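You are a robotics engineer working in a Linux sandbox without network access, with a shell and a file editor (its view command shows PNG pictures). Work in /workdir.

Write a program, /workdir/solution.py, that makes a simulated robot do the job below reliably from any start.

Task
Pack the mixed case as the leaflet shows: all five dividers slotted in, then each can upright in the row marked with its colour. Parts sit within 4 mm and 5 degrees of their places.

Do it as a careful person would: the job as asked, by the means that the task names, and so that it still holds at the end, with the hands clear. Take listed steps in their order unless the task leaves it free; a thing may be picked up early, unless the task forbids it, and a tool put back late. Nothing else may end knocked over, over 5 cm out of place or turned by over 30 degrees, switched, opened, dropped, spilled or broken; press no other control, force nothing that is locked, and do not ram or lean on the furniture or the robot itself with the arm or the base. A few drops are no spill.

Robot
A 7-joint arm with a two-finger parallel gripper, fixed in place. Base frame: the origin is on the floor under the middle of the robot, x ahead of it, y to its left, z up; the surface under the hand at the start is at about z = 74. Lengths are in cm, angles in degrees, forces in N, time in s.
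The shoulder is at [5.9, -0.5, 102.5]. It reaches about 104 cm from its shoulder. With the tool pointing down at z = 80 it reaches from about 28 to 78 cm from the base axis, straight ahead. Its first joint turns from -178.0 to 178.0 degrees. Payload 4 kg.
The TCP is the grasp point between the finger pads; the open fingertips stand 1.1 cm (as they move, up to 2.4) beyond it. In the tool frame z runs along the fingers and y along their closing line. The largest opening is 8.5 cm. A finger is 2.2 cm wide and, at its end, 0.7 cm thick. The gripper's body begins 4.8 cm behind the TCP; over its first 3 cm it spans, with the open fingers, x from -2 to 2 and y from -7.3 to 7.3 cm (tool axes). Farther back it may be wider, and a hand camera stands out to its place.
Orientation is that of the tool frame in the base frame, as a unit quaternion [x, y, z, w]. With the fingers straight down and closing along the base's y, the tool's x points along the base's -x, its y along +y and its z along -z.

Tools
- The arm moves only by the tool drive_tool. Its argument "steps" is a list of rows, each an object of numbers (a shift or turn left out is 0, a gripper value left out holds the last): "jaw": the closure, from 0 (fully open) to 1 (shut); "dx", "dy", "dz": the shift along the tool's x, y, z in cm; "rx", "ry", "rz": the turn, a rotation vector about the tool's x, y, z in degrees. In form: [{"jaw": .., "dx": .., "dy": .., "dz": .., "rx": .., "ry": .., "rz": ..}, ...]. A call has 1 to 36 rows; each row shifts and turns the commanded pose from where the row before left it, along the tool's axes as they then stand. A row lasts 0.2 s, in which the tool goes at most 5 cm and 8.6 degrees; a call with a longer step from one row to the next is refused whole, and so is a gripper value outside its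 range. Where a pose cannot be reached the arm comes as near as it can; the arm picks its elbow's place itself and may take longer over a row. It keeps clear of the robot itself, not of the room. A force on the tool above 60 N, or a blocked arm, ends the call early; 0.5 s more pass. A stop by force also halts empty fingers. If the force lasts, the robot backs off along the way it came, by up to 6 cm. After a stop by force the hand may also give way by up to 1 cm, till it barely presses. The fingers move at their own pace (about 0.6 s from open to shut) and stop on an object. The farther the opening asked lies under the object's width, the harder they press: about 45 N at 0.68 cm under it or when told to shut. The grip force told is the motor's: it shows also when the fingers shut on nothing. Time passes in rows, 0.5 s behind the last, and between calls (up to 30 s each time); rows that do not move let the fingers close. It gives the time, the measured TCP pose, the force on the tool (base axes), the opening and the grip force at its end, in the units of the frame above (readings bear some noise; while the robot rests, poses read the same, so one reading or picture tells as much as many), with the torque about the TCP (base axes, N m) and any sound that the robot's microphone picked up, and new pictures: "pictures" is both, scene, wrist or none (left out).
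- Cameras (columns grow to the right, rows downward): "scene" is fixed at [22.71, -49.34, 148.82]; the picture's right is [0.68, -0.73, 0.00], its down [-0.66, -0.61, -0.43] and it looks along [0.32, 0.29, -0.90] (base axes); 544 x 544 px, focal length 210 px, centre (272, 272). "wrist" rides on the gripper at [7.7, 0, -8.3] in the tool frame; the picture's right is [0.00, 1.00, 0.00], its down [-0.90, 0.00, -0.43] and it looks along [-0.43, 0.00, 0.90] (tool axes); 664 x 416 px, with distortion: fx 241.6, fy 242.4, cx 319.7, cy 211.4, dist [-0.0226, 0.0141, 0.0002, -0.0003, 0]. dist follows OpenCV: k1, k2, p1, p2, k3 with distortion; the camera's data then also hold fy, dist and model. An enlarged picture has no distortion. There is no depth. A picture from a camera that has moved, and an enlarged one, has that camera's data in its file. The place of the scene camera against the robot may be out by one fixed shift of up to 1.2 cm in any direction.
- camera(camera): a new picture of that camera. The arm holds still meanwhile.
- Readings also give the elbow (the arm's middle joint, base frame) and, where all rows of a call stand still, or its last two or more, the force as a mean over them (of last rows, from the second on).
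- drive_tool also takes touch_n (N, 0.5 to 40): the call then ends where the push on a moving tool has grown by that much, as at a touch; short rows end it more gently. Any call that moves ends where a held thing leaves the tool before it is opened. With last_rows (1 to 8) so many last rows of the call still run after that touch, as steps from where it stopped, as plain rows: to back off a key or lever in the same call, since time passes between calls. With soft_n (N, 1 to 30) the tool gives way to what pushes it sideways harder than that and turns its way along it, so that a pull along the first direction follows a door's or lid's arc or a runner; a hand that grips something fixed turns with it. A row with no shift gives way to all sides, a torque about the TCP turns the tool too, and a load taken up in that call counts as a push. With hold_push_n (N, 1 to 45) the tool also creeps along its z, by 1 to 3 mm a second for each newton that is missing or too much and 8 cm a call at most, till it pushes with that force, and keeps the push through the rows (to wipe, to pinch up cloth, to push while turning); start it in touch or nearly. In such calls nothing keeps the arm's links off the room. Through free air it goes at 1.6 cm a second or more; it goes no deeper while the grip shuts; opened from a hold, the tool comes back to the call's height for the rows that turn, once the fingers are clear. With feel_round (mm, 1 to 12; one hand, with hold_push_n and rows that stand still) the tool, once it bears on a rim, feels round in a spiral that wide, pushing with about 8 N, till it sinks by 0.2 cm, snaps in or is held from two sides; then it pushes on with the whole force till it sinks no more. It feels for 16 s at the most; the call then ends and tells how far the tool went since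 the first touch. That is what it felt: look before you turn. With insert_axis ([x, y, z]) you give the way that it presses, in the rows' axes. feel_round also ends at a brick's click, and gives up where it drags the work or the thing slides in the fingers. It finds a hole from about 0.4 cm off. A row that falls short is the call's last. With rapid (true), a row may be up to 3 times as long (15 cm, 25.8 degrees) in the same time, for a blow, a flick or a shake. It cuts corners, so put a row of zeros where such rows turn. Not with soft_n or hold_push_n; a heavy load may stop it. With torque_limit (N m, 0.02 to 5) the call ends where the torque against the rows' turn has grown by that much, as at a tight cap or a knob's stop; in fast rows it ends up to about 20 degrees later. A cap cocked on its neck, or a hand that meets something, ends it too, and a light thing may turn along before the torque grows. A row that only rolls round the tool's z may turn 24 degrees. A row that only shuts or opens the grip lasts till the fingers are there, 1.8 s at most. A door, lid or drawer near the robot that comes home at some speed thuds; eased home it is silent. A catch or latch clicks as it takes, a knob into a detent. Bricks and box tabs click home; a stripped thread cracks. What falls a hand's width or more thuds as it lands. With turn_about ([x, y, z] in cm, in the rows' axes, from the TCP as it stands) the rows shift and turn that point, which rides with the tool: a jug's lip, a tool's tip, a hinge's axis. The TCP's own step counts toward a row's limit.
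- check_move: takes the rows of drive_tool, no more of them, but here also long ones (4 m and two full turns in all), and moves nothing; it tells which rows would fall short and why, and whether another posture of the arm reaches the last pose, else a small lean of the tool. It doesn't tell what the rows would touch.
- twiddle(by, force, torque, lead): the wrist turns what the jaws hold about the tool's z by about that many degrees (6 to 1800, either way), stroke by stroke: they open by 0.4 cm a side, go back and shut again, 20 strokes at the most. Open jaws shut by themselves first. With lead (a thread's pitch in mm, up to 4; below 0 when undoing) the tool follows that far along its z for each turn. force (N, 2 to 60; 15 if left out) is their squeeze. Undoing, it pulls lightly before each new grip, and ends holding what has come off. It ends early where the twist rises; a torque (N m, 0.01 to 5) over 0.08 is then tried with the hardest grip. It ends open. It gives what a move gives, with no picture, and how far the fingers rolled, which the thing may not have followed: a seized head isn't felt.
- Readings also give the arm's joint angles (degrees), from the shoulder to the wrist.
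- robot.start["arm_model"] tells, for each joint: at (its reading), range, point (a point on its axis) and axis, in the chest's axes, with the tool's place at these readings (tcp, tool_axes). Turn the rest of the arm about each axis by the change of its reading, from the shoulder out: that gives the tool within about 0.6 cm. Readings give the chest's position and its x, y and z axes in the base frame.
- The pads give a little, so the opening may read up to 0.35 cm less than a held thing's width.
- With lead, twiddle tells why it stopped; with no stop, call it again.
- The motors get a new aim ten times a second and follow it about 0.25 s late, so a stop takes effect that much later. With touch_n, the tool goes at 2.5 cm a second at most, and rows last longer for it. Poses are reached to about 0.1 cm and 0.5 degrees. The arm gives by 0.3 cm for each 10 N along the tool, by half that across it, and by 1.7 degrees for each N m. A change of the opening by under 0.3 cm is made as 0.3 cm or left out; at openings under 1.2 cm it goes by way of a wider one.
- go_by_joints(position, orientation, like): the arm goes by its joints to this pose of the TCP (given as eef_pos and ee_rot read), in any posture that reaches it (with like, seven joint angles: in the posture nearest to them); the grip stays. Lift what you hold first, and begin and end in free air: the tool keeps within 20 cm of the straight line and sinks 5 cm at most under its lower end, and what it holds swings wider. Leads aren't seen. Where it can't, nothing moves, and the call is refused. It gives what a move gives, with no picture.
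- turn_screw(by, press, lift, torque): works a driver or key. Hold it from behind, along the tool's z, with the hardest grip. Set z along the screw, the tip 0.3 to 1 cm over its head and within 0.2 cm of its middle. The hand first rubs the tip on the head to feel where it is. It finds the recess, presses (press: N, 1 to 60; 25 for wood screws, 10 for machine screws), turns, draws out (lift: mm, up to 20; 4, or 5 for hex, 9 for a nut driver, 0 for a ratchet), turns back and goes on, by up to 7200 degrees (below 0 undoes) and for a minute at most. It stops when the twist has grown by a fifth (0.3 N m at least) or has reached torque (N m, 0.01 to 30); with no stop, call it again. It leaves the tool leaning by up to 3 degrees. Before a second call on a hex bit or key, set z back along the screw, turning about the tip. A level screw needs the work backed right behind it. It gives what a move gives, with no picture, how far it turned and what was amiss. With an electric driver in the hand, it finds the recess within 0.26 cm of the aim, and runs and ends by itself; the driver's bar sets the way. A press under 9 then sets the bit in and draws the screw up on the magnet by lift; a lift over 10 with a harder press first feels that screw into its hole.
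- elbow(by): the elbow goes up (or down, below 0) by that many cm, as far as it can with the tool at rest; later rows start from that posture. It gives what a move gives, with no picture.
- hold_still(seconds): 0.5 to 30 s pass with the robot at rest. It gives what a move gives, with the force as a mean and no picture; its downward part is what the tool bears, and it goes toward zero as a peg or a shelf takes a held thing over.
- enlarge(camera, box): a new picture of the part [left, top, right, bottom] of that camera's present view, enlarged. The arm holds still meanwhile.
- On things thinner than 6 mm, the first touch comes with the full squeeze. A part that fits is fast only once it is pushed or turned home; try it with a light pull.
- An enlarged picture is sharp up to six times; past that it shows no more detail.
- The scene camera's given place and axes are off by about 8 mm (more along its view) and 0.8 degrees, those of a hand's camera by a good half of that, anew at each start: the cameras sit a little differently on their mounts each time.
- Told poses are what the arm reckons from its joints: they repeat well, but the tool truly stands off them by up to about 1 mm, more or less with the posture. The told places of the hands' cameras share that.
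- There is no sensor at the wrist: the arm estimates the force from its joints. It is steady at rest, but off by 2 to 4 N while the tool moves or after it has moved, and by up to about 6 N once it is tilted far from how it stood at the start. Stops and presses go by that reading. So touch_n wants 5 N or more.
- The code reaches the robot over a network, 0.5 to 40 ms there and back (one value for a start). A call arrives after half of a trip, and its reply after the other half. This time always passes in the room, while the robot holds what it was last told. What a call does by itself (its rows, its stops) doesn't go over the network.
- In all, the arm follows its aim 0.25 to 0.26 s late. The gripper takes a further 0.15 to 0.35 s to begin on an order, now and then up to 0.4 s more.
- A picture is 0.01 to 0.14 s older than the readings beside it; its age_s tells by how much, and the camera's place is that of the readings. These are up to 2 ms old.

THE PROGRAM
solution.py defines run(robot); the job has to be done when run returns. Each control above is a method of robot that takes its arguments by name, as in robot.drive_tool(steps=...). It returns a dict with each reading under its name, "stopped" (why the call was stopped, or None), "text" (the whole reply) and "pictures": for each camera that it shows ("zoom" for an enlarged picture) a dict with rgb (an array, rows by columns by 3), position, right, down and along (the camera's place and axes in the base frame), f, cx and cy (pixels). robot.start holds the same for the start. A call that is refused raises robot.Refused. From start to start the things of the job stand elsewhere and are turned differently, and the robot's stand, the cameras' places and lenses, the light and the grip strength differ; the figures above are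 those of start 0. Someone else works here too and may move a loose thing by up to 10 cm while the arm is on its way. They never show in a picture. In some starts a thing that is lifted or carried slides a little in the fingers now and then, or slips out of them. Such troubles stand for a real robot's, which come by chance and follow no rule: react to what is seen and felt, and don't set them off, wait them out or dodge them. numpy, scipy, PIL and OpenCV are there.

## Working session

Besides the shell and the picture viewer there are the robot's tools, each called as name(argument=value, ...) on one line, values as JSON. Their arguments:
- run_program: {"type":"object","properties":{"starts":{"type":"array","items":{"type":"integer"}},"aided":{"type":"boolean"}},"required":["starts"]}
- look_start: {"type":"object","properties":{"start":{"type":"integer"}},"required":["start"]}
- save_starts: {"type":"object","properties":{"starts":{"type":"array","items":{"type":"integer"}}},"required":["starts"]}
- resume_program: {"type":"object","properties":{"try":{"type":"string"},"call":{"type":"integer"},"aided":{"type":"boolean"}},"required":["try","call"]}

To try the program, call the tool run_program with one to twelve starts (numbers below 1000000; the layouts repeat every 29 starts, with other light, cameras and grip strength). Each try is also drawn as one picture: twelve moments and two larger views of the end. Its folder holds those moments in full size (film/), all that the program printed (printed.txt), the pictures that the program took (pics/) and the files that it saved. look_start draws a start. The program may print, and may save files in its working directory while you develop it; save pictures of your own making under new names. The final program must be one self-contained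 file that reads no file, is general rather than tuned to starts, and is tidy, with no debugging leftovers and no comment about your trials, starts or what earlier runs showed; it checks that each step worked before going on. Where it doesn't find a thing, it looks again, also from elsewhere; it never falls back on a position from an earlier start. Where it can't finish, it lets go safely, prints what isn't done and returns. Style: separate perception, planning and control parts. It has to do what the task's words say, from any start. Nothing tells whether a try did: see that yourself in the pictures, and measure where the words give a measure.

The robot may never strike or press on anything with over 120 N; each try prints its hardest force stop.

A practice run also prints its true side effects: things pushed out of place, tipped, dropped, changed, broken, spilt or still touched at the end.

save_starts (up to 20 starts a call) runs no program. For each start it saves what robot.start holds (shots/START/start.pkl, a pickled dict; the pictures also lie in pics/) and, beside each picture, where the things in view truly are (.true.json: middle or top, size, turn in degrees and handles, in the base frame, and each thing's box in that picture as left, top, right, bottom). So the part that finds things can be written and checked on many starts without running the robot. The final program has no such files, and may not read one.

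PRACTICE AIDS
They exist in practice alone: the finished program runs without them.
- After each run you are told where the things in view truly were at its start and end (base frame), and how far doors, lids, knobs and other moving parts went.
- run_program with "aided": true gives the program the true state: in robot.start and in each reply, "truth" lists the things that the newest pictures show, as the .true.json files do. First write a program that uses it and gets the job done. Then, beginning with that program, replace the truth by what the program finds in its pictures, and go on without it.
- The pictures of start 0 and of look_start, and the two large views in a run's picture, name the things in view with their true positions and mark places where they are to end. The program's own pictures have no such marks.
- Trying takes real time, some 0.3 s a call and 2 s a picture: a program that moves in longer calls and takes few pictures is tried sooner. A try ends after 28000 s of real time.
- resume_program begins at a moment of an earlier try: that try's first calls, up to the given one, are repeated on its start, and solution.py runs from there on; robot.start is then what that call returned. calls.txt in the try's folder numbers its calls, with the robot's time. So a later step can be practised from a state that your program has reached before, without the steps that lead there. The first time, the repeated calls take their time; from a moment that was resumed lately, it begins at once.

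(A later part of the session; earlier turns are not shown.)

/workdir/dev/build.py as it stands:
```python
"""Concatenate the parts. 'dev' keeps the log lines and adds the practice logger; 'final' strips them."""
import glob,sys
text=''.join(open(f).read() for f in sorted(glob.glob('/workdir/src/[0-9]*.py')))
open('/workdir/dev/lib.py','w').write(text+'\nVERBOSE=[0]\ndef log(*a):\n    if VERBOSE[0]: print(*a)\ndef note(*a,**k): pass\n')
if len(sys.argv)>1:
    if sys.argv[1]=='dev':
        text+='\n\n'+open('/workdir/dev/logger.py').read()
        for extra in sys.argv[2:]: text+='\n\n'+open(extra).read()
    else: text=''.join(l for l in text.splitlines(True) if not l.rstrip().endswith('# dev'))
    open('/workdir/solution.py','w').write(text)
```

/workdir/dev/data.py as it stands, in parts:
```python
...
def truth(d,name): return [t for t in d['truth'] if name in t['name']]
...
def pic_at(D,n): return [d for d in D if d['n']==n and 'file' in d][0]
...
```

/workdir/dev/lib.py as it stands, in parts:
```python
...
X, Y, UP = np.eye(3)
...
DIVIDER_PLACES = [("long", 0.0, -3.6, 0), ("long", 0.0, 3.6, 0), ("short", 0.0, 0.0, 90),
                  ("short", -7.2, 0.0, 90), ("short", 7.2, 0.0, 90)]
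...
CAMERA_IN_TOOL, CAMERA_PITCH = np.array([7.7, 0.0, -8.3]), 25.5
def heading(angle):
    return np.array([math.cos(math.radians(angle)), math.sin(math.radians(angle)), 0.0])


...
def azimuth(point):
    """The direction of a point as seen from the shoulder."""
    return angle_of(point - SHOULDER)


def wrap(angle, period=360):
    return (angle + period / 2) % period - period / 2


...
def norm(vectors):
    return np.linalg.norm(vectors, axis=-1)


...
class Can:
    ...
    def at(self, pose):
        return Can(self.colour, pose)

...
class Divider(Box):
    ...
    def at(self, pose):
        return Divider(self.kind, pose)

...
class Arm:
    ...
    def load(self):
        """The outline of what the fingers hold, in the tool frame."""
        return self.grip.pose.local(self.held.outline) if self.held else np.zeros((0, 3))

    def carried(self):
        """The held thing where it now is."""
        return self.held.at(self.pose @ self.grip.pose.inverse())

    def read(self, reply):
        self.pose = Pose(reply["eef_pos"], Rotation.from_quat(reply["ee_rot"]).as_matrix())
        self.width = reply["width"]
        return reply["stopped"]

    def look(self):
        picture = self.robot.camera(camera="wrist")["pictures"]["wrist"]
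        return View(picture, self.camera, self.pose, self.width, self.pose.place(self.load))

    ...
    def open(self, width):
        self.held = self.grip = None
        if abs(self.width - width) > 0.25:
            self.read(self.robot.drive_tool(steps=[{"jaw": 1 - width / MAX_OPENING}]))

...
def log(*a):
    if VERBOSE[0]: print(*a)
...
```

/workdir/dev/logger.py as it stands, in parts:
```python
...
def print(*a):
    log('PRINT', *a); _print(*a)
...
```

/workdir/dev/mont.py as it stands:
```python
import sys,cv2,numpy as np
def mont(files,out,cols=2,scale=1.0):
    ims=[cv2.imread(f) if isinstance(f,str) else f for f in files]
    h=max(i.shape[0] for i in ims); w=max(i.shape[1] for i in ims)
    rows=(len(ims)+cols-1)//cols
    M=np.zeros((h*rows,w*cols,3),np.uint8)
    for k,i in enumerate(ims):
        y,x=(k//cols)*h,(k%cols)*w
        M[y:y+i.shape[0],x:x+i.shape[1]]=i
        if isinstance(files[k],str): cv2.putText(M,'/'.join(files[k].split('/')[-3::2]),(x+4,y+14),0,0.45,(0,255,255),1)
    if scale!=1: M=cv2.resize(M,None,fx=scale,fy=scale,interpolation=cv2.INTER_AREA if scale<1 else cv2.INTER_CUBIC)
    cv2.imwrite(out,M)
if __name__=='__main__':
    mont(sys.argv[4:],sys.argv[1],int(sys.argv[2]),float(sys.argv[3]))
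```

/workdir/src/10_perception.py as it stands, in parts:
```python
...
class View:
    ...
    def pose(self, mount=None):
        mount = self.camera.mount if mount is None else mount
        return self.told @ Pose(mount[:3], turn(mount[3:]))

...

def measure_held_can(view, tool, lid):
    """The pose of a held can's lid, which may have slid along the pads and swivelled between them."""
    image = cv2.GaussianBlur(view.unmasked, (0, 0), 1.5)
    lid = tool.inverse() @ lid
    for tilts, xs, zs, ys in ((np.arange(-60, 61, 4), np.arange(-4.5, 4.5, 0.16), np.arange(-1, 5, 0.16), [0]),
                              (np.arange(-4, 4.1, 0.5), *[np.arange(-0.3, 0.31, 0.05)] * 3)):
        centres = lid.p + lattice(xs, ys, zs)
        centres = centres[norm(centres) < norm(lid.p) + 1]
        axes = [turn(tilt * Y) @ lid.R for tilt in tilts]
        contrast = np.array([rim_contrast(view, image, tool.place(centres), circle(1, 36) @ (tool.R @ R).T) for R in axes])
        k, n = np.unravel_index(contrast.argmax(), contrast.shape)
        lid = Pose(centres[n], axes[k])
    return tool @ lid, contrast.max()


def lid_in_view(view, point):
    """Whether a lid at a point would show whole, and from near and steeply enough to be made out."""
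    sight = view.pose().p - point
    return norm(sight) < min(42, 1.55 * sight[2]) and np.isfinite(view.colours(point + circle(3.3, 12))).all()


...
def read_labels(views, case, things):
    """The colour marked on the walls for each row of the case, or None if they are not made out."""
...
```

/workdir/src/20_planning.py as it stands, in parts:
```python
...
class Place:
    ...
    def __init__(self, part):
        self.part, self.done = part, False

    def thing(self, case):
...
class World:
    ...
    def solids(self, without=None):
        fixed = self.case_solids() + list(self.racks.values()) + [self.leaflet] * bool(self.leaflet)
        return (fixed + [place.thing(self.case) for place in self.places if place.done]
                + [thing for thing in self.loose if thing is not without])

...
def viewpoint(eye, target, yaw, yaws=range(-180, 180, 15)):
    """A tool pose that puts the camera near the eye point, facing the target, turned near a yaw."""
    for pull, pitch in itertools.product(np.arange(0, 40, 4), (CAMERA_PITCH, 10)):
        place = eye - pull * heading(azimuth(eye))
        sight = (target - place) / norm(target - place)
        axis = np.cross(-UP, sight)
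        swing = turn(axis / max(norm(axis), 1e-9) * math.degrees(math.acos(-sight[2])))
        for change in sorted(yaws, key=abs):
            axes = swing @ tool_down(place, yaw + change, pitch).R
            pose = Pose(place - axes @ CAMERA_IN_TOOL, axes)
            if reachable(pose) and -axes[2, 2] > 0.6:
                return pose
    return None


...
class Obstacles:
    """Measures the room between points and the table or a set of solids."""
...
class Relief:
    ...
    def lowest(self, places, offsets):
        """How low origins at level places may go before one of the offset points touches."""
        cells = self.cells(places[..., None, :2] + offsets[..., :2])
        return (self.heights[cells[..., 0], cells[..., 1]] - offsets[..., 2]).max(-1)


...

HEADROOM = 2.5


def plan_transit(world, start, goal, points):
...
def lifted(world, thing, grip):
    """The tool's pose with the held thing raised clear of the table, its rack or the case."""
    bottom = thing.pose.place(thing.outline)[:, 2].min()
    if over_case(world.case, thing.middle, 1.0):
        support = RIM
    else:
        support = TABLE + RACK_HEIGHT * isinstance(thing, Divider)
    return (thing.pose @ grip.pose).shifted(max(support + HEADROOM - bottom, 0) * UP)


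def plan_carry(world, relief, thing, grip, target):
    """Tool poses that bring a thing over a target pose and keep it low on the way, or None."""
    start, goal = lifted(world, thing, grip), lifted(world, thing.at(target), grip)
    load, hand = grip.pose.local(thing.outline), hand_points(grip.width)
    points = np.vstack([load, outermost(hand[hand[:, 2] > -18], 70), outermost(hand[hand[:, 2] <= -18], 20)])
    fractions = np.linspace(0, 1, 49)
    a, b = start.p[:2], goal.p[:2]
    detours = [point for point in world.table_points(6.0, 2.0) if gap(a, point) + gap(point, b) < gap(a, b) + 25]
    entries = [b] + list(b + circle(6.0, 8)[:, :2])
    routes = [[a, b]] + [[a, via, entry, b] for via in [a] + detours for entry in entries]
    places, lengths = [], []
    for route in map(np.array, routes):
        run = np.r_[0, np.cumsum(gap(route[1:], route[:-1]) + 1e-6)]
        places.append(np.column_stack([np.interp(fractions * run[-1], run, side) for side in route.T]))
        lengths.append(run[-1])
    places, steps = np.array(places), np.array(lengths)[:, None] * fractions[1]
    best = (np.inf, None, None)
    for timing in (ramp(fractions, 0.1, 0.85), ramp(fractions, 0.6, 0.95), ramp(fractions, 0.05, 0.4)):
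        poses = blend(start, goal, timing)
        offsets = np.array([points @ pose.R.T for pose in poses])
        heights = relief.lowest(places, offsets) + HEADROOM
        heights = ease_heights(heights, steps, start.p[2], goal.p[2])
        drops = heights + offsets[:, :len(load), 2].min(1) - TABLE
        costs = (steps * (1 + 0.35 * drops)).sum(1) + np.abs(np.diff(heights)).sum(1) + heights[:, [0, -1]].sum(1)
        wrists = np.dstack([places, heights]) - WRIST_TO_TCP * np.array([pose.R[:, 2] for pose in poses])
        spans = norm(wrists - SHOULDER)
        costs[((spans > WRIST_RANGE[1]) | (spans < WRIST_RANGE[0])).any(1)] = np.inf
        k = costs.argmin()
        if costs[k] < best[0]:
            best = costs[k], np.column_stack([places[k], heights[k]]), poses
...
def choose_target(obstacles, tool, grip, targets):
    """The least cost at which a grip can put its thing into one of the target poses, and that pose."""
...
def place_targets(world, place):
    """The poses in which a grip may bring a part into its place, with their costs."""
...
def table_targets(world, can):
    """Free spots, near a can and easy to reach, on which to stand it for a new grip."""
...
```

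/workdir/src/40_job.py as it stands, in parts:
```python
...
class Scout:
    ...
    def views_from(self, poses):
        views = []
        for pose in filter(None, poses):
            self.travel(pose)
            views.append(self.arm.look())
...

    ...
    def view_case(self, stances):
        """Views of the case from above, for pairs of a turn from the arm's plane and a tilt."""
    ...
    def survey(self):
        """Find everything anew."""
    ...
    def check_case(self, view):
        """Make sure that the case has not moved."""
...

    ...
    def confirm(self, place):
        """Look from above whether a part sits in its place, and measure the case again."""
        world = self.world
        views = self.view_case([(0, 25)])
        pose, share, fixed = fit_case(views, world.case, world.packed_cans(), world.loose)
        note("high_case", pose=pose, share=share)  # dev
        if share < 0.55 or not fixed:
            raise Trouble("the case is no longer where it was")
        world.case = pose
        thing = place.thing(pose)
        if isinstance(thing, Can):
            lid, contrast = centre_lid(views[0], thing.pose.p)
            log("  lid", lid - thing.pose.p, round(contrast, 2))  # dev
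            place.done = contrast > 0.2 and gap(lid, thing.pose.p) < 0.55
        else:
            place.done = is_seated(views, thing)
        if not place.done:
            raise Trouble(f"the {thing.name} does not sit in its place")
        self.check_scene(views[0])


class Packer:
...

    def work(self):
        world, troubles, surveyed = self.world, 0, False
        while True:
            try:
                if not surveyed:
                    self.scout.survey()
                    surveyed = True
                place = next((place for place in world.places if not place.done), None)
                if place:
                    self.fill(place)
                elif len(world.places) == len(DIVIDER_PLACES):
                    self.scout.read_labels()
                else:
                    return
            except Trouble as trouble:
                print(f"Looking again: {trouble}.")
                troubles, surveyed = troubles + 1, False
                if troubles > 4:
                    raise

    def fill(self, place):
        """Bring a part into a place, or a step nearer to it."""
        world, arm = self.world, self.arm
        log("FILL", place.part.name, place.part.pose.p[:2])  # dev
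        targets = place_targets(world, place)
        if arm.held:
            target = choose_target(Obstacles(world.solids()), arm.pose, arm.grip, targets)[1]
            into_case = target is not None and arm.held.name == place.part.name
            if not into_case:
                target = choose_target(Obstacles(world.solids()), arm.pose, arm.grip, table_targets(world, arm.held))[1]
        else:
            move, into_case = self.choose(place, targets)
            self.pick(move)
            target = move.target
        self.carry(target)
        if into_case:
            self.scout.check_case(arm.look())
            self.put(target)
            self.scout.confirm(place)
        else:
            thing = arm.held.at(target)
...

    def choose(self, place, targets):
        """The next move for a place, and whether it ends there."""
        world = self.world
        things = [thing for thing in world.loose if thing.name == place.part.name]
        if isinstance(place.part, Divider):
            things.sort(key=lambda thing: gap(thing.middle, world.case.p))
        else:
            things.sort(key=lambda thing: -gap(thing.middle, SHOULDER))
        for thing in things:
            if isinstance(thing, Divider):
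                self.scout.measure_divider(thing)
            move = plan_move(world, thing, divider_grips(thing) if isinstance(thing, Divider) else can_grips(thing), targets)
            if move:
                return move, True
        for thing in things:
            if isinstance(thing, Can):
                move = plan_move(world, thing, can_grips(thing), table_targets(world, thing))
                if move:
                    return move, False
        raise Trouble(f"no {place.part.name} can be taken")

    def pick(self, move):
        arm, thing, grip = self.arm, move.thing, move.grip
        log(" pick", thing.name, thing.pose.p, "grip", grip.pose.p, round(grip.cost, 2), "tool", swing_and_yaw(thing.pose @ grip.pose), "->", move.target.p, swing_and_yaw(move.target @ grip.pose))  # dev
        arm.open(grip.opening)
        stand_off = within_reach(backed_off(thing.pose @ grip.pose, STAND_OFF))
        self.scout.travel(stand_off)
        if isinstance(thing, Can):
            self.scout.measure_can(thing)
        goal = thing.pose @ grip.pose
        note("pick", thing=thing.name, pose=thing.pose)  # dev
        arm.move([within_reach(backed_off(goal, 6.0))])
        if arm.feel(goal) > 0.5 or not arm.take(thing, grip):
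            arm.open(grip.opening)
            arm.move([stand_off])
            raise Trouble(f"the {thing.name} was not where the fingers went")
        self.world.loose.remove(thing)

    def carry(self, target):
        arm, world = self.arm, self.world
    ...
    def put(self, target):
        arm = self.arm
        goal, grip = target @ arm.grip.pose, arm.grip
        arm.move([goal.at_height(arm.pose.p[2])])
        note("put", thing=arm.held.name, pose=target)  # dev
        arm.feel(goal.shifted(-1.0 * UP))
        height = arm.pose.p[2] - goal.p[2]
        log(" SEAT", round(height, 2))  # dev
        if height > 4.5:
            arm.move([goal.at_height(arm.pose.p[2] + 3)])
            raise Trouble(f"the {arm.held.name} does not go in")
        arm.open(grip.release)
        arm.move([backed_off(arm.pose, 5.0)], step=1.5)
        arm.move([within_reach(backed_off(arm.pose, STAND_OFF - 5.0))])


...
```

```bash
cd /workdir; python3 - <<'EOF'
import re
p='src/10_perception.py'; s=open(p).read()
a=s.index('def measure_held_can'); b=s.index('def lid_in_view')
s=s[:a]+s[b:]
open(p,'w').write(s)

p='src/20_planning.py'; s=open(p).read()
s=s.replace("HEADROOM = 2.5\n","HEADROOM = 2.5\nMAX_SLIDE = 4.5\n")
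s=s.replace("max(support + HEADROOM - bottom, 0)","max(support + MAX_SLIDE - bottom, 0)")
s=s.replace('''        heights = relief.lowest(places, offsets) + HEADROOM
''','''        heights = relief.lowest(places, offsets - np.outer(headroom, UP))
''')
s=s.replace('''    fractions = np.linspace(0, 1, 49)
''','''    headroom = np.where(np.arange(len(points)) < len(load), MAX_SLIDE, HEADROOM)
    fractions = np.linspace(0, 1, 49)
''')
s=s.replace("(CAMERA_PITCH, 10)):","(18, 5)):")
s=s.replace('''        self.part, self.done = part, False
''','''        self.part, self.done, self.failures = part, False, 0
''')
open(p,'w').write(s)

p='src/40_job.py'; s=open(p).read()
s=s.replace('''        views = self.view_case([(0, 25)])
''','''        yaw = azimuth(world.case.p) + wrap(world.case.yaw + 90 - azimuth(world.case.p), 180)
        views = self.views_from([viewpoint(world.case.p + 117 * UP - 2 * heading(yaw), world.case.p - 2 * heading(yaw), yaw, (0, 180))])
''')
a=s.index('    def work(self):'); b=s.index('    def choose(self, place, targets):')
s=s[:a]+'''    def work(self):
        world, troubles, surveyed = self.world, 0, False
        while troubles < 5:
            place = None
            try:
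                if self.arm.held:
                    self.set_aside()
                if not surveyed:
                    self.scout.survey()
                    surveyed = True
                place = next((place for place in world.places if not place.done and any(t.name == place.part.name for t in world.loose)), None)
                if place:
                    self.fill(place)
                elif len(world.places) == len(DIVIDER_PLACES):
                    self.scout.read_labels()
                else:
                    return
            except Trouble as trouble:
                print(f"Looking again: {trouble}.")
                troubles, surveyed = troubles + 1, False

    def fill(self, place):
        """Bring a part into a place, or a step nearer to it."""
        log("FILL", place.part.name, place.part.pose.p[:2])  # dev
        move, into_case = self.choose(place, place_targets(self.world, place))
        self.pick(move)
        if into_case:
            self.carry(move.target)
            self.scout.check_case(self.arm.look())
            self.put(move.target)
            self.scout.confirm(place)
        else:
            self.stand(move.target)

    def set_aside(self):
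        """Free the hand: a divider goes back where it came from, a can onto a free spot."""
        arm, target = self.arm, self.origin
        if isinstance(arm.held, Can):
            targets = table_targets(self.world, arm.carried())
            target = choose_target(Obstacles(self.world.solids()), arm.pose, arm.grip, targets)[1] or target
        self.stand(target)

    def stand(self, target):
        thing = self.arm.held.at(target)
        self.carry(target)
        self.put(target)
        self.world.loose.append(thing)

'''+s[b:]
s=s.replace('''        self.world.loose.remove(thing)
''','''        self.world.loose.remove(thing)
        self.origin = arm.carried().pose
''')
s=s.replace("if height > 4.5:","if height > 5.5:")
open(p,'w').write(s)
EOF
python3 dev/build.py dev && python3 -c "import solution"
cat > dev/rep.py <<'EOF'
"""Summary of runs: troubles, seat heights, in-hand slides and perception errors against the truth."""
import sys,glob,json,re,numpy as np
from scipy.spatial.transform import Rotation
for run in sorted(sum([glob.glob(f'/workdir/runs/{a}*') for a in sys.argv[1:]],[]),key=lambda r:(r.split('/')[-1][:3],int(r.split('start')[-1].split('_')[0]))):
    try: L=open(run+'/log.txt').read().splitlines(); D=json.load(open(run+'/data.json'))
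    except Exception as e: print(run,e); continue
    print('==',run[14:],L[-1][:40])
    print('  seat',*[l.split()[-1] for l in L if ' SEAT' in l])
    out=[];ce=[]
    for i,d in enumerate(D):
        if d.get('note')=='high_case' and D[i-1].get('truth'):
            T=[t for t in D[i-1]['truth'] if t['name']=='can case']
            if T: ce.append(np.array(d['pose']['p'][:2])-T[0]['centre'][:2])
        if d.get('note')=='hover_case' and D[i-1].get('truth'):
            h=D[i-1]; p=np.array(h['eef_pos']); t=min([t for t in h['truth'] if 'case' not in t['name']],key=lambda t:np.linalg.norm(t['centre']-p))
            s=p[2]-t['centre'][2]-(2.94 if 'div' in t['name'] else 4.75); off=np.linalg.norm((p-t['centre'])[:2])
            if s>0.25 or t['tilt']>1 or off>0.35: out.append('%d:%s s%.1f o%.1f t%d'%(d['n'],t['name'][:5],s,off,t['tilt']))
    if ce: print('  case err mean',np.mean(ce,0).round(2),'sd',np.std(ce,0).round(2),'max',np.linalg.norm(ce,axis=1).max().round(2))
    if out: print('  inhand',*out,sep=' | ')
    for l in L:
        if 'PRINT' in l or 'SOUND' in l or 'Error' in l: print('  ',l[:150])
EOF
```

```text
(no output)
```

run_program(starts=[0,1,2,3,4,5], aided=true)

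```text
start 0: the program ran to its end; ended at 613 s after 347 calls; force stops 0; side effects: mc stout on the floor; picture: runs/012_start0/film.png
truly, at the start (base frame, cm): can case middle [45.8, -11.0, 77.9], turned -88.0 degrees; long divider middle [42.7, 12.1, 78.3], turned -2.0 degrees; long divider middle [42.6, 8.7, 78.3], turned -2.0 degrees; short divider middle [46.0, -31.6, 78.3], turned 4.0 degrees; short divider middle [46.3, -35.0, 78.3], turned 4.0 degrees; short divider middle [46.5, -38.4, 78.3], turned 4.0 degrees; pale ale can middle [42.1, 32.5, 81.8], turned -33.0 degrees; pale ale can middle [66.2, 19.3, 81.8], turned 133.0 degrees; pale ale can middle [55.0, 44.0, 81.8], turned 104.0 degrees; lager can middle [32.7, 20.7, 81.8], turned -129.0 degrees; lager can middle [53.8, 23.2, 81.8], turned -99.0 degrees; lager can middle [64.1, 1.2, 81.8], turned -39.0 degrees; red ale can middle [38.7, -49.2, 81.8], turned -92.0 degrees; red ale can middle [51.4, -47.4, 81.8], turned 177.0 degrees; red ale can middle [72.2, -50.4, 81.8], turned -111.0 degrees; stout can middle [36.1, -63.7, 81.8], turned -2.0 degrees
truly, at the end (base frame, cm): can case middle [46.0, -11.2, 77.9], turned -88.0 degrees; long divider middle [42.4, -11.3, 77.9], turned -88.0 degrees; long divider middle [49.6, -11.1, 77.9], turned -88.0 degrees; short divider middle [46.0, -11.2, 77.9], turned 2.0 degrees; short divider middle [46.1, -18.4, 77.9], turned 2.0 degrees; short divider middle [45.8, -4.1, 77.9], turned 2.0 degrees; pale ale can middle [38.5, -0.8, 82.2], turned -31.0 degrees; pale ale can middle [45.6, -0.3, 82.2], turned 135.0 degrees; pale ale can middle [53.0, -0.3, 82.2], turned 61.0 degrees; lager can middle [38.7, -7.9, 82.2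], turned -125.0 degrees; lager can middle [45.8, -7.5, 82.2], turned -97.0 degrees; lager can middle [53.0, -7.5, 82.2], turned -35.0 degrees; red ale can middle [46.2, -14.9, 82.2], turned -91.0 degrees; red ale can middle [53.3, -14.4, 82.2], turned 179.0 degrees; red ale can middle [38.8, -15.0, 82.2], turned -110.0 degrees; stout can middle [-25.2, -59.8, 3.3], turned 92.0 degrees
Looking again: the black can slipped out of the fingers.

start 1: the program ran to its end; ended at 653 s after 376 calls; force stops 0; side effects: none; picture: runs/012_start1/film.png
truly, at the start (base frame, cm): can case middle [50.1, -6.1, 77.9], turned -172.0 degrees; long divider middle [49.7, 16.2, 78.3], turned -14.0 degrees; long divider middle [48.9, 12.9, 78.3], turned -14.0 degrees; short divider middle [45.5, -22.5, 78.3], turned -1.0 degrees; short divider middle [45.4, -25.9, 78.3], turned -1.0 degrees; short divider middle [45.4, -29.3, 78.3], turned -1.0 degrees; pale ale can middle [34.2, 40.8, 81.8], turned -102.0 degrees; pale ale can middle [44.2, 42.7, 81.8], turned 125.0 degrees; pale ale can middle [58.4, 43.7, 81.8], turned 39.0 degrees; lager can middle [34.9, 30.3, 81.8], turned -117.0 degrees; lager can middle [50.3, 31.5, 81.8], turned -84.0 degrees; lager can middle [71.6, 25.6, 81.8], turned 155.0 degrees; red ale can middle [32.5, -45.0, 81.8], turned 21.0 degrees; red ale can middle [45.8, -37.0, 81.8], turned -112.0 degrees; red ale can middle [67.4, -35.8, 81.8], turned 4.0 degrees; stout can middle [34.7, -56.2, 81.8], turned 164.0 degrees
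truly, at the end (base frame, cm): can case middle [50.3, -5.8, 77.9], turned -172.0 degrees; long divider middle [49.9, -2.2, 77.9], turned 8.0 degrees; long divider middle [50.8, -9.3, 77.9], turned 8.0 degrees; short divider middle [43.1, -6.8, 77.9], turned -83.0 degrees; pale ale can middle [60.1, 2.7, 82.2], turned -154.0 degrees; pale ale can middle [61.1, -4.3, 82.2], turned 43.0 degrees; pale ale can middle [62.0, -11.4, 82.2], turned 1.0 degrees; lager can middle [53.1, 1.8, 82.2], turned -124.0 degrees; lager can middle [53.8, -5.4, 82.2], turned -121.0 degrees; lager can middle [54.8, -12.4, 82.2], turned 148.0 degrees; red ale can middle [45.6, 0.9, 82.2], turned 14.0 degrees; red ale can middle [46.6, -6.2, 82.2], turned -119.0 degrees; red ale can middle [47.6, -13.5, 82.2], turned 27.0 degrees; stout can middle [34.7, -56.2, 81.8], turned 164.0 degrees; stout can middle [45.0, -47.2, 81.8], turned -140.0 degrees; stout can middle [61.4, -52.8, 81.8], turned -161.0 degrees
Looking again: the long divider is no longer where it was.
Looking again: the short divider is no longer where it was.
Looking again: the short divider is no longer where it was.
Looking again: the short divider is no longer where it was.
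Looking again: the black can is no longer where it was.

start 2: the program ran to its end; ended at 220 s after 142 calls; force stops 0; side effects: none; picture: runs/012_start2/film.png
truly, at the start (base frame, cm): can case middle [47.4, -12.0, 77.9], turned -91.0 degrees; long divider middle [57.0, 13.1, 78.3], turned 5.0 degrees; long divider middle [57.3, 9.7, 78.3], turned 5.0 degrees; short divider middle [45.2, -33.1, 78.3], turned -1.0 degrees; short divider middle [45.1, -36.5, 78.3], turned -1.0 degrees; short divider middle [45.1, -39.9, 78.3], turned -1.0 degrees; pale ale can middle [50.9, 35.6, 81.8], turned -105.0 degrees; pale ale can middle [38.0, 35.6, 81.8], turned 60.0 degrees; pale ale can middle [69.8, 24.2, 81.8], turned -95.0 degrees; lager can middle [38.8, 23.6, 81.8], turned -39.0 degrees; lager can middle [58.8, 21.3, 81.8], turned -113.0 degrees; lager can middle [65.5, -12.3, 81.8], turned 155.0 degrees; red ale can middle [39.0, -49.0, 81.8], turned -70.0 degrees; red ale can middle [49.1, -47.4, 81.8], turned -108.0 degrees; red ale can middle [70.0, -24.2, 81.8], turned 151.0 degrees; stout can middle [38.6, -62.8, 81.8], turned 161.0 degrees
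truly, at the end (base frame, cm): can case middle [47.4, -12.0, 77.9], turned -91.0 degrees; long divider middle [57.0, 13.1, 78.3], turned 5.0 degrees; long divider middle [57.3, 9.7, 78.3], turned 5.0 degrees; short divider middle [45.2, -33.1, 78.3], turned -1.0 degrees; short divider middle [45.1, -36.5, 78.3], turned -1.0 degrees; short divider middle [45.1, -39.9, 78.3], turned -1.0 degrees; pale ale can middle [50.9, 35.6, 81.8], turned -105.0 degrees; pale ale can middle [38.0, 35.6, 81.8], turned 60.0 degrees; pale ale can middle [69.8, 24.2, 81.8], turned -95.0 degrees; lager can middle [38.8, 23.6, 81.8], turned -39.0 degrees; lager can middle [58.8, 21.3, 81.8], turned -113.0 degrees; lager can middle [65.5, -12.3, 81.8], turned 155.0 degrees; red ale can middle [39.0, -49.0, 81.8], turned -70.0 degrees; red ale can middle [49.1, -47.4, 81.8], turned -108.0 degrees; red ale can middle [70.0, -24.2, 81.8], turned 151.0 degrees; stout can middle [38.6, -62.8, 81.8], turned 161.0 degrees
Looking again: the long divider is no longer where it was.
Looking again: the long divider is no longer where it was.
Looking again: the long divider is no longer where it was.
Looking again: the long divider is no longer where it was.
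Looking again: the long divider is no longer where it was.

start 3: the program ran to its end; ended at 757 s after 421 calls; force stops 0; side effects: none; picture: runs/012_start3/film.png
truly, at the start (base frame, cm): can case middle [42.2, -7.2, 77.9], turned 4.0 degrees; long divider middle [49.8, 14.6, 78.3], turned 0.0 degrees; long divider middle [49.8, 11.2, 78.3], turned 0.0 degrees; short divider middle [42.0, -27.6, 78.3], turned 1.0 degrees; short divider middle [42.0, -31.0, 78.3], turned 1.0 degrees; short divider middle [42.1, -34.4, 78.3], turned 1.0 degrees; pale ale can middle [26.9, 42.9, 81.8], turned 57.0 degrees; pale ale can middle [44.1, 42.9, 81.8], turned 2.0 degrees; pale ale can middle [57.7, 35.3, 81.8], turned -43.0 degrees; lager can middle [28.4, 33.0, 81.8], turned -85.0 degrees; lager can middle [45.8, 29.0, 81.8], turned -4.0 degrees; lager can middle [57.4, 24.0, 81.8], turned 32.0 degrees; red ale can middle [27.7, -43.8, 81.8], turned -68.0 degrees; red ale can middle [42.0, -44.3, 81.8], turned -133.0 degrees; red ale can middle [60.0, -32.2, 81.8], turned 43.0 degrees; stout can middle [32.9, -54.3, 81.8], turned 172.0 degrees
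truly, at the end (base frame, cm): can case middle [42.2, -7.1, 77.9], turned 4.0 degrees; long divider middle [41.9, -3.5, 77.9], turned 4.0 degrees; long divider middle [42.4, -10.7, 77.9], turned 4.0 degrees; short divider middle [42.2, -7.1, 77.9], turned -86.0 degrees; short divider middle [35.0, -7.6, 77.9], turned -86.0 degrees; short divider middle [49.4, -6.6, 77.9], turned -86.0 degrees; pale ale can middle [26.9, 42.9, 81.8], turned 57.0 degrees; pale ale can middle [31.4, -7.7, 82.2], turned 6.0 degrees; pale ale can middle [31.8, -15.2, 82.2], turned -25.0 degrees; lager can middle [38.1, -0.2, 82.2], turned -80.0 degrees; lager can middle [38.5, -7.5, 82.2], turned 0.0 degrees; lager can middle [39.1, -14.5, 82.2], turned 36.0 degrees; red ale can middle [45.5, 0.3, 82.2], turned -65.0 degrees; red ale can middle [45.7, -6.9, 82.2], turned -128.0 degrees; red ale can middle [46.2, -13.9, 82.2], turned 47.0 degrees; stout can middle [53.1, -6.4, 82.2], turned 176.0 degrees
Looking again: the long divider is no longer where it was.
Looking again: the short divider is no longer where it was.
Looking again: the short divider is no longer where it was.
Looking again: the short divider is no longer where it was.

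start 4: the program ran to its end; ended at 103 s after 64 calls; force stops 0; side effects: none; picture: runs/012_start4/film.png
truly, at the start (base frame, cm): can case middle [44.0, 2.6, 77.9], turned -95.0 degrees; long divider middle [44.5, 29.8, 78.3], turned 5.0 degrees; long divider middle [44.8, 26.5, 78.3], turned 5.0 degrees; short divider middle [45.5, -17.4, 78.3], turned 0.0 degrees; short divider middle [45.5, -20.8, 78.3], turned 0.0 degrees; short divider middle [45.5, -24.2, 78.3], turned 0.0 degrees; pale ale can middle [34.1, 51.9, 81.8], turned -123.0 degrees; pale ale can middle [46.3, 49.5, 81.8], turned -19.0 degrees; pale ale can middle [76.1, 41.8, 81.8], turned 16.0 degrees; lager can middle [30.6, 37.2, 81.8], turned 149.0 degrees; lager can middle [44.8, 39.3, 81.8], turned 97.0 degrees; lager can middle [65.2, 29.9, 81.8], turned 75.0 degrees; red ale can middle [33.7, -31.9, 81.8], turned -159.0 degrees; red ale can middle [63.9, -10.3, 81.8], turned 109.0 degrees; red ale can middle [66.9, -26.0, 81.8], turned -28.0 degrees; stout can middle [34.2, -43.2, 81.8], turned -74.0 degrees
truly, at the end (base frame, cm): can case middle [44.0, 2.6, 77.9], turned -95.0 degrees; long divider middle [44.5, 29.8, 78.3], turned 5.0 degrees; long divider middle [44.8, 26.5, 78.3], turned 5.0 degrees; short divider middle [45.5, -17.4, 78.3], turned 0.0 degrees; short divider middle [45.5, -20.8, 78.3], turned 0.0 degrees; short divider middle [45.5, -24.2, 78.3], turned 0.0 degrees; pale ale can middle [34.1, 51.9, 81.8], turned -123.0 degrees; pale ale can middle [46.3, 49.5, 81.8], turned -19.0 degrees; pale ale can middle [76.1, 41.8, 81.8], turned 16.0 degrees; lager can middle [30.6, 37.2, 81.8], turned 149.0 degrees; lager can middle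 [44.8, 39.3, 81.8], turned 97.0 degrees; lager can middle [65.2, 29.9, 81.8], turned 75.0 degrees; red ale can middle [33.7, -31.9, 81.8], turned -159.0 degrees; red ale can middle [63.9, -10.3, 81.8], turned 109.0 degrees; red ale can middle [66.9, -26.0, 81.8], turned -28.0 degrees; stout can middle [34.2, -43.2, 81.8], turned -74.0 degrees
solution.py:478: RuntimeWarning: All-NaN slice encountered
  white = np.nanmedian([view.lookup(view.rgb, floor) for view in views], (0, 1))
Looking again: the arm did not arrive (None).
^^^^^^^^^^^^^^^^^^^^^^^^^^^^^^^^^^^^^^^^^^^^^^^^^
                                      orientation=Rotation.from_matrix(pose.R).as_quat().tolist()))
                                      ^^^^^^^^^^^^^^^^^^^^^^^^^^^^^^^^^^^^^^^^^^^^^^^^^^^^^^^^^^^^
  File "solution.py", line 1489, in call
    r = getattr(s.r, name)(**k); _N[0] += 1; s.keep(name, r); return r
           ~~~~~~~~~~~~^^
Refused: it found no way there; nothing moved

start 5: the program ran to its end; ended at 301 s after 200 calls; force stops 0; side effects: mc short is still touched; picture: runs/012_start5/film.png
truly, at the start (base frame, cm): can case middle [57.2, 2.7, 77.9], turned -176.0 degrees; long divider middle [54.7, 22.0, 78.3], turned -1.0 degrees; long divider middle [54.6, 18.6, 78.3], turned -1.0 degrees; short divider middle [53.2, -15.3, 78.3], turned 1.0 degrees; short divider middle [53.2, -18.7, 78.3], turned 1.0 degrees; short divider middle [53.3, -22.1, 78.3], turned 1.0 degrees; pale ale can middle [39.5, 46.1, 81.8], turned -112.0 degrees; pale ale can middle [51.5, 40.7, 81.8], turned 110.0 degrees; pale ale can middle [65.8, 42.2, 81.8], turned -164.0 degrees; lager can middle [39.5, 31.7, 81.8], turned 8.0 degrees; lager can middle [50.6, 30.4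, 81.8], turned -120.0 degrees; lager can middle [64.9, 30.7, 81.8], turned 158.0 degrees; red ale can middle [35.5, -35.0, 81.8], turned 163.0 degrees; red ale can middle [45.1, -36.3, 81.8], turned -3.0 degrees; red ale can middle [70.0, -18.4, 81.8], turned 69.0 degrees; stout can middle [37.6, -45.3, 81.8], turned 77.0 degrees
truly, at the end (base frame, cm): can case middle [62.1, 8.1, 77.9], turned 173.0 degrees; long divider middle [62.6, 11.9, 83.0], turned -8.0 degrees; long divider middle [61.7, 4.5, 77.9], turned -7.0 degrees; short divider middle [52.9, -11.6, 75.8], turned 1.0 degrees; short divider middle [56.8, 2.7, 89.7], turned -85.0 degrees; short divider middle [53.3, -22.1, 78.3], turned 1.0 degrees; pale ale can middle [39.5, 46.1, 81.8], turned -112.0 degrees; pale ale can middle [51.5, 40.7, 81.8], turned 110.0 degrees; lager can middle [39.5, 31.7, 81.8], turned 8.0 degrees; lager can middle [50.7, 30.7, 81.8], turned -119.0 degrees; lager can middle [64.9, 30.7, 81.8], turned 158.0 degrees; red ale can middle [35.5, -35.0, 81.8], turned 163.0 degrees; red ale can middle [45.1, -36.3, 81.8], turned -3.0 degrees; red ale can middle [70.0, -18.4, 81.8], turned 69.0 degrees; stout can middle [37.6, -45.3, 81.8], turned 77.0 degrees; stout can middle [56.3, -40.7, 81.8], turned -113.0 degrees
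Looking again: the long divider is no longer where it was.
Looking again: the short divider is no longer where it was.
Looking again: the short divider slipped out of the fingers.
Looking again: the short divider slipped out of the fingers.
Looking again: the case is no longer where it was.
```

```bash
cd /workdir; python3 dev/rep.py 012; grep -v '   at ' runs/012_start5/log.txt | cut -c1-200 | tail -60
```

```text
== 012_start0 347 END 612.6 cpu 47 pics 77
  seat -0.04 0.03 0.01 -0.0 0.03 0.04 0.04 0.03 0.55 0.05 0.48 0.02 0.02 -0.01 0.07 0.03 0.04 0.05
  case err mean [ 0.04 -0.12] sd [0.02 0.03] max 0.2
  inhand | 100:short s0.0 o0.7 t0 | 166:lager s0.5 o0.2 t0 | 199:lager s0.6 o0.1 t0 | 277:red a s11.6 o7.6 t0 | 340:red a s12.0 o7.2 t0
   292 PRINT Looking again: the black can slipped out of the fingers.
   294 SOUND ['heard: thud']
   295 SOUND ['heard: thud, thud']
== 012_start1 376 END 652.8 cpu 60 pics 109
  seat -0.01 0.02 0.01 -0.0 0.01 0.01 0.02 -0.01 0.02 0.01 -0.01 0.05 -0.0 -0.0
  case err mean [-0.05  0.08] sd [0.04 0.02] max 0.12
  inhand | 220:short s0.0 o7.3 t0
    45 PRINT Looking again: the long divider is no longer where it was.
    91 PRINT Looking again: the short divider is no longer where it was.
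   137 PRINT Looking again: the short divider is no longer where it was.
   183 PRINT Looking again: the short divider is no longer where it was.
   376 PRINT Looking again: the black can is no longer where it was.
== 012_start2 142 END 219.8 cpu 20 pics 66
  seat
    28 PRINT Looking again: the long divider is no longer where it was.
    57 PRINT Looking again: the long divider is no longer where it was.
    85 PRINT Looking again: the long divider is no longer where it was.
   114 PRINT Looking again: the long divider is no longer where it was.
   142 PRINT Looking again: the long divider is no longer where it was.
== 012_start3 421 END 757.1 cpu 66 pics 115
  seat 0.02 0.02 -0.01 0.01 -0.02 0.03 0.08 0.02 0.07 0.02 0.04 0.04 0.04 0.02 0.01 0.02 -0.02
  case err mean [ 0.05 -0.04] sd [0.03 0.02] max 0.11
  inhand | 220:short s-0.1 o0.8 t1 | 367:red a s12.0 o7.4 t0 | 413:red a s20.4 o7.1 t0
    45 PRINT Looking again: the long divider is no longer where it was.
    91 PRINT Looking again: the short divider is no longer where it was.
   137 PRINT Looking again: the short divider is no longer where it was.
   183 PRINT Looking again: the short divider is no longer where it was.
== 012_start4  63 END 103.2 cpu 6 pics 28
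  seat
    30 PRINT Looking again: the arm did not arrive (None).
== 012_start5 200 END 301.4 cpu 27 pics 73
  seat 0.01 5.19
  case err mean [-0.12  0.13] sd [0.04 0.02] max 0.22
  inhand | 82:long  s-0.2 o0.6 t0
    45 PRINT Looking again: the long divider is no longer where it was.
    91 PRINT Looking again: the short divider is no longer where it was.
   127 PRINT Looking again: the short divider slipped out of the fingers.
   163 PRINT Looking again: the short divider slipped out of the fingers.
   200 PRINT Looking again: the case is no longer where it was.
 38  SEAT 0.01
 43   case [57.04  2.85] 4.35 rim [40. 83.] 123 lids 0 0
 43   seated? [-0.07  0.04] 0.94
 43 FILL long divider [0.  3.6]
 45 PRINT Looking again: the long divider is no longer where it was.
 62   case [57.13  2.74] 4.27 rim [105. 169.] 287 lids 0 0
 72   case [57.1   2.74] 4.29 rim [290. 689.] 993 lids 0 0
 72   seated? [-0.06  0.05] 0.96
 72   seated? [-0.73  0.05] 0.0
 72   seated? [ 0.5  -0.16] 0.0
 72   seated? [-0.69 -0.79] 0.01
 72   seated? [0.72 0.55] 0.0
 72 survey [57.1   2.74] 4.29 [-0.5   0.23 -0.79  0.11  0.36 -0.06] [86.38 -4.72 86.86] [('black can', array([ 37.67, -45.2 ])), ('red can', array([ 35.52, -34.92])), ('orange can', array([51.45, 40.9
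 72 FILL long divider [0.  3.6]
 74  pick long divider [54.81 22.15 78.3 ] grip [-0.63  0.    2.85] 0.6 tool (array([ 0.35, 15.  , -0.  ]), -1.3383049772768523) -> [56.83  6.33 77.9 ] (array([-1.12, 14.96,  0.  ]), 4.292464394725803
 79    grip 0.29
 82   case [57.1   2.82] 4.43 rim [ 0. 98.] 98 lids 0 0
 84  SEAT 5.19
 89   case [56.72  2.82] 4.53 rim [40. 84.] 124 lids 0 0
 89   seated? [ 0.08 -0.02] 1.0
 89 FILL short divider [0. 0.]
 91 PRINT Looking again: the short divider is no longer where it was.
108   case [56.77  2.67] 4.41 rim [106. 147.] 288 lids 0 0
118   case [56.75  2.75] 4.44 rim [294. 679.] 996 lids 0 0
118   seated? [-0.07 -0.01] 0.95
118   seated? [-0.01  0.  ] 0.92
118   seated? [-0.43 -0.36] 0.0
118   seated? [-0.97  0.09] 0.03
118   seated? [ 0.87 -0.51] 0.0
118 survey [56.75  2.75] 4.44 [-0.5   0.23 -0.79  0.11  0.36 -0.06] [86.38 -4.72 86.86] [('black can', array([ 37.55, -45.25])), ('red can', array([ 45. , -36.3])), ('red can', array([ 35.4, -35. ])),
118 FILL short divider [0. 0.]
120  pick short divider [ 53.15 -15.27  78.3 ] grip [0.   0.   2.94] 0.0 tool (array([ 0., -0.,  0.]), 1.1047644198022368) -> [56.75  2.75 77.9 ] (array([ 0., -0.,  0.]), -85.55849735024056)
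125    grip 0.29
127 PRINT Looking again: the short divider slipped out of the fingers.
144   case [56.77  2.74] 4.47 rim [106. 173.] 290 lids 0 0
154   case [56.75  2.79] 4.47 rim [292. 696.] 995 lids 0 0
154   seated? [-0.07 -0.01] 0.95
154   seated? [-0.01 -0.02] 0.77
154   seated? [-0.4  -0.46] 0.01
154   seated? [-1.33  0.76] 0.03
154   seated? [0.45 0.21] 0.01
154 survey [56.75  2.79] 4.47 [-0.5   0.23 -0.79  0.11  0.36 -0.06] [86.38 -4.72 86.86] [('black can', array([ 37.75, -45.17])), ('red can', array([ 35.6 , -34.92])), ('orange can', array([51.45, 40.8
154 FILL short divider [0. 0.]
156  pick short divider [ 53.25 -18.74  78.3 ] grip [0.   0.   2.94] 0.0 tool (array([ 0., -0.,  0.]), 0.7757128261854085) -> [56.75  2.79 77.9 ] (array([ 0., -0.,  0.]), -85.5337404276715)
161    grip 0.29
163 PRINT Looking again: the short divider slipped out of the fingers.
180   case [56.79  2.78] 4.46 rim [103. 149.] 288 lids 0 0
190   case [56.78  2.77] 4.44 rim [270. 652.] 993 lids 0 0
190   seated? [-0.07 -0.03] 0.96
190   seated? [-0.02 -0.01] 0.72
190   seated? [-0.68 -0.12] 0.0
190   seated? [-1.43  1.2 ] 0.04
190   seated? [0.15 0.06] 0.0
190 survey [56.78  2.77] 4.44 [-0.5   0.23 -0.79  0.11  0.36 -0.06] [86.38 -4.72 86.86] [('black can', array([ 37.9, -45.2])), ('black can', array([ 51.7 , -56.52])), ('black can', array([ 56.45, -40.
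190 FILL short divider [0. 0.]
192  pick short divider [ 53.35 -18.73  78.3 ] grip [0.   0.   2.94] 0.0 tool (array([ 0., -0.,  0.]), 0.9031157694864262) -> [56.78  2.77 77.9 ] (array([ 0., -0.,  0.]), -85.5564956604007)
197    grip 0.29
200   case [57.48  3.97] 5.34 rim [3. 1.] 90 lids 0 0
200 PRINT Looking again: the case is no longer where it was.
200 END 301.4 cpu 27 pics 73
```

```bash
cd /workdir; cat > dev/calls.py <<'EOF'
import sys,json
D=json.load(open(f'/workdir/runs/{sys.argv[1]}/data.json')); a,b=int(sys.argv[2]),int(sys.argv[3]); key=sys.argv[4] if len(sys.argv)>4 else None
for d in D:
    if 'call' in d and a<=d['n']<=b:
        print(d['n'],d['call'][:5],[x for x in d['by'] if x not in('call','drive','move','look','views_from','travel')][0],d['t'],d['eef_pos'],'F',d['force'],'T',d['ft_torque'],d['width'],[round(q) for q in d['joint angles']],(d['stopped'] or '')[:30],[(t['centre'],t['yaw'],t['tilt']) for t in (d.get('truth') or []) if key and key in t['name']])
EOF
python3 dev/calls.py 012_start5 79 89 long; echo; python3 dev/calls.py 012_start0 284 296 stout; awk '$1>=284 && $1<=293' runs/012_start0/log.txt | cut -c1-250; echo;  python3 dev/calls.py 012_start4 26 34; awk '$1>=26 && $1<=34' runs/012_start4/log.txt | cut -c1-250
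```

```text
79 drive take 120.3 [55.36, 22.13, 81.07] F [0.3, 0.6, 1.9] T [0.02, 0.04, 0.24] 0.29 [15, 56, -13, 66, 5, 73, -27]  []
80 drive carry 121.6 [55.35, 22.13, 84.08] F [-0.6, 0.4, 0.1] T [-0.02, -0.07, 0.13] 0.29 [14, 54, -15, 64, 5, 77, -28]  []
81 drive carry 124.2 [57.42, 6.42, 92.64] F [-1.0, 0.9, 0.3] T [-0.04, -0.05, 0.11] 0.29 [0, 46, -14, 62, 8, 87, -8]  []
82 camer fill 124.2 [57.42, 6.42, 92.64] F [-1.0, 0.9, 0.3] T [-0.04, -0.05, 0.11] 0.29 [0, 46, -14, 62, 8, 87, -8]  [([56.8, 6.3, 89.9], 4.0, 0), ([57.5, -0.9, 77.9], 4.0, 0)]
83 drive put 125.0 [57.42, 6.33, 92.61] F [-1.0, 0.6, -0.1] T [0.08, -0.11, 0.07] 0.29 [0, 46, -14, 62, 9, 88, -9]  []
84 drive feel 128.7 [57.49, 6.31, 85.86] F [1.2, 0.8, 2.2] T [0.0, 0.38, 0.27] 0.32 [0, 50, -13, 67, 9, 79, -9] stopped in row 16: the force o []
85 drive open 129.6 [57.47, 6.31, 85.86] F [0.7, 0.8, 0.9] T [-0.03, 0.19, 0.16] 2.02 [0, 50, -13, 67, 9, 79, -9]  []
86 drive put 130.9 [58.69, 6.43, 90.67] F [-0.6, 0.1, -0.3] T [0.09, -0.11, 0.05] 2.02 [1, 49, -13, 60, 8, 87, -8]  []
87 drive put 131.8 [59.73, 6.56, 94.59] F [-1.0, 1.2, -0.6] T [-0.06, -0.07, 0.02] 2.02 [2, 49, -13, 53, 8, 94, -7]  []
88 drive confirm 135.2 [56.66, 9.33, 106.71] F [-1.0, 1.0, -2.0] T [-0.14, -0.2, 0.08] 2.02 [27, 32, 13, 63, 10, 90, -102]  []
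89 camer confirm 135.2 [56.66, 9.33, 106.71] F [-1.0, 1.0, -2.0] T [-0.14, -0.2, 0.08] 2.02 [27, 32, 13, 63, 10, 90, -102]  [([56.7, 6.2, 83.1], 5.0, 7), ([57.1, -0.9, 77.9], 5.0, 0)]

284 camer confirm 507.0 [39.3, -11.5, 106.79] F [-0.4, -0.3, 1.7] T [0.18, 0.15, -0.08] 7.6 [10, -8, 32, 111, -3, 58, 25]  [([36.1, -63.7, 81.8], -2.0, 0)]
285 drive open 512.1 [39.35, -11.53, 106.78] F [-0.1, -0.5, 1.3] T [0.19, 0.15, -0.04] 8.51 [10, -7, 32, 111, -4, 59, 26]  []
286 drive pick 515.5 [34.3, -63.81, 95.04] F [0.4, 1.5, 0.0] T [-0.27, 0.15, -0.31] 8.51 [-63, 61, 38, 29, -45, 94, 80]  []
287 camer measure_can 515.5 [34.3, -63.81, 95.04] F [0.4, 1.5, 0.0] T [-0.27, 0.15, -0.31] 8.51 [-63, 61, 38, 29, -45, 94, 80]  [([36.1, -63.7, 81.8], -2.0, 0)]
288 drive pick 516.4 [34.91, -63.85, 92.56] F [0.6, -0.2, -1.1] T [0.09, 0.23, -0.08] 8.51 [-61, 61, 40, 34, -46, 90, 81]  []
289 drive feel 519.5 [36.21, -63.89, 86.5] F [-1.1, 1.1, 1.1] T [-0.27, -0.01, -0.25] 8.51 [-59, 64, 39, 39, -46, 83, 84]  []
290 drive take 521.4 [36.23, -63.87, 86.56] F [-0.4, 0.2, 0.7] T [-0.12, 0.03, -0.31] 6.61 [-59, 64, 39, 38, -46, 83, 84]  []
291 drive carry 523.0 [36.18, -63.9, 89.59] F [2.0, -0.4, -1.5] T [0.09, 0.25, -0.21] 6.61 [-60, 63, 38, 35, -46, 86, 82]  []
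292 drive carry 524.3 [38.23, -60.43, 91.36] F [-0.6, 0.6, 3.2] T [0.25, 0.28, -0.14] 5.43 [-54, 58, 40, 45, -46, 84, 84] stopped in row 3: the held thi []
293 drive sweep 526.0 [36.31, -55.56, 111.84] F [-0.4, 0.6, -5.2] T [0.01, -0.01, -0.25] 5.43 [-59, 48, 38, 23, -42, 109, 71]  []
294 drive open 527.1 [36.3, -55.57, 111.86] F [0.6, 1.0, 1.3] T [-0.25, 0.15, -0.18] 8.47 [-60, 48, 38, 23, -42, 109, 71]  []
295 go_by jump 530.1 [14.65, -49.22, 120.02] F [-1.2, 1.9, 0.7] T [-0.29, -0.15, -0.26] 8.47 [-91, 30, -10, 38, -6, 112, 89]  []
296 drive sweep 530.9 [14.68, -49.21, 119.99] F [-1.6, 1.9, 0.0] T [-0.24, -0.32, -0.26] 8.47 [-90, 31, -10, 38, -5, 112, 90]  []
284   case [ 46.04 -11.34] 91.66 rim [10. 17.] 49 lids 8 8
284   lid [ 0.15 -0.08  0.  ] 0.5
284 FILL black can [-10.8   0. ]
284  pick black can [ 36.12 -63.82  89.7 ] grip [-0.  -0.  -3.1] 0.6 tool (array([  0., -12.,   0.]), 0.0) -> [ 46.35 -22.14  90.1 ] (array([ 8.73, -8.24,  0.  ]), 46.65841826475362)
286    at [ 34.3  -63.81  95.04] err [ 0.05  0.01 -0.36] 0.4 w 8.51 
288    at [ 34.91 -63.85  92.56] err [ 0.01 -0.    0.09] 0.3 w 8.51 
289    at [ 36.21 -63.89  86.5 ] err [ 0.06 -0.04 -0.1 ] 0.4 w 8.51 
290    grip 6.61
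291    at [ 36.18 -63.9   89.59] err [-0.05 -0.03  0.03] 0.0 w 6.61 
292 PRINT Looking again: the black can slipped out of the fingers.
293    at [ 36.31 -55.56 111.84] err [ 0.09  0.12 -0.16] 0.4 w 5.43 

26 camer view_case 41.0 [45.9, 1.11, 105.53] F [0.2, -0.9, 1.0] T [0.27, 0.17, -0.08] 8.51 [8, 23, -6, 80, 16, 93, -139]  []
27 drive read_labels 48.5 [60.9, -6.03, 101.76] F [-0.4, -2.0, 2.7] T [0.34, -0.04, -0.01] 8.51 [-18, 50, -33, 40, 20, 106, -11]  []
28 camer read_labels 48.5 [60.9, -6.03, 101.76] F [-0.4, -2.0, 2.7] T [0.34, -0.04, -0.01] 8.51 [-18, 50, -33, 40, 20, 106, -11]  []
29 drive read_labels 56.5 [21.14, -4.78, 101.79] F [0.8, 0.9, 1.8] T [-0.07, -0.02, 0.02] 8.51 [-29, -31, 36, 140, -20, 66, -141]  []
30 drive read_labels 57.3 [21.11, -4.8, 101.78] F [0.6, 0.0, 1.3] T [0.08, -0.07, 0.07] 8.51 [-29, -31, 36, 140, -20, 66, -141]  []
31 drive sweep 58.4 [21.02, -4.76, 112.02] F [0.8, 0.3, 0.2] T [0.14, -0.25, 0.01] 8.51 [-30, -35, 26, 122, -21, 84, -156]  []
32 go_by jump 71.4 [14.69, -49.26, 119.97] F [0.6, 0.5, 1.5] T [0.17, 0.08, -0.06] 8.51 [-90, 31, -11, 38, -5, 112, 89]  []
33 drive sweep 72.1 [14.69, -49.25, 119.99] F [0.9, -0.2, 1.8] T [0.27, 0.14, 0.0] 8.51 [-90, 31, -11, 38, -5, 112, 89]  []
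34 camer sweep 72.1 [14.69, -49.25, 119.99] F [0.9, -0.2, 1.8] T [0.27, 0.14, 0.0] 8.51 [-90, 31, -11, 38, -5, 112, 89]  []
 26   case [43.75 -2.04] 78.35 rim [ 68. 405.] 485 lids 0 0
 26   seated? [ 0. -0.] 0.0
 26   seated? [ 0. -0.] 0.0
 26   seated? [-0.  0.] 0.0
 26   seated? [0. 0.] 0.0
 26   seated? [-0.  0.] 0.0
 26 survey [43.75 -2.04] 78.35 [-0.04  5.3   2.87  0.33 -2.15  6.97] [79.41 -0.52 86.86] [] [0, 0, 0, 0, 0]
 27    at [ 60.9   -6.03 101.76] err [-0.   -0.03  0.06] 0.1 w 8.51 
 29    at [ 21.14  -4.78 101.79] err [ 6.97 -0.23 -0.04] 35.9 w 8.51 
 30    at [ 21.11  -4.8  101.78] err [ 6.94 -0.25 -0.05] 35.9 w 8.51 
 30 PRINT Looking again: the arm did not arrive (None).
 31    at [ 21.02  -4.76 112.02] err [-0.09  0.04  0.02] 0.3 w 8.51 
 33    at [ 14.69 -49.25 119.99] err [ 0.01 -0.01 -0.01] 0.2 w 8.51 
```

```bash
cd /workdir/dev; rm -f /tmp/m.png; python3 - <<'EOF'
from data import *
A=load('012_start5');B=load('012_start2');C=load('012_start1')
mont([pic_at(A,82)['file'],pic_at(A,89)['file'],pic_at(B,28)['file'],pic_at(C,45)['file'],pic_at(C,376)['file'],pic_at(A,66)['file']],'/tmp/m.png',2)
EOF
```

```text
(no output)
```

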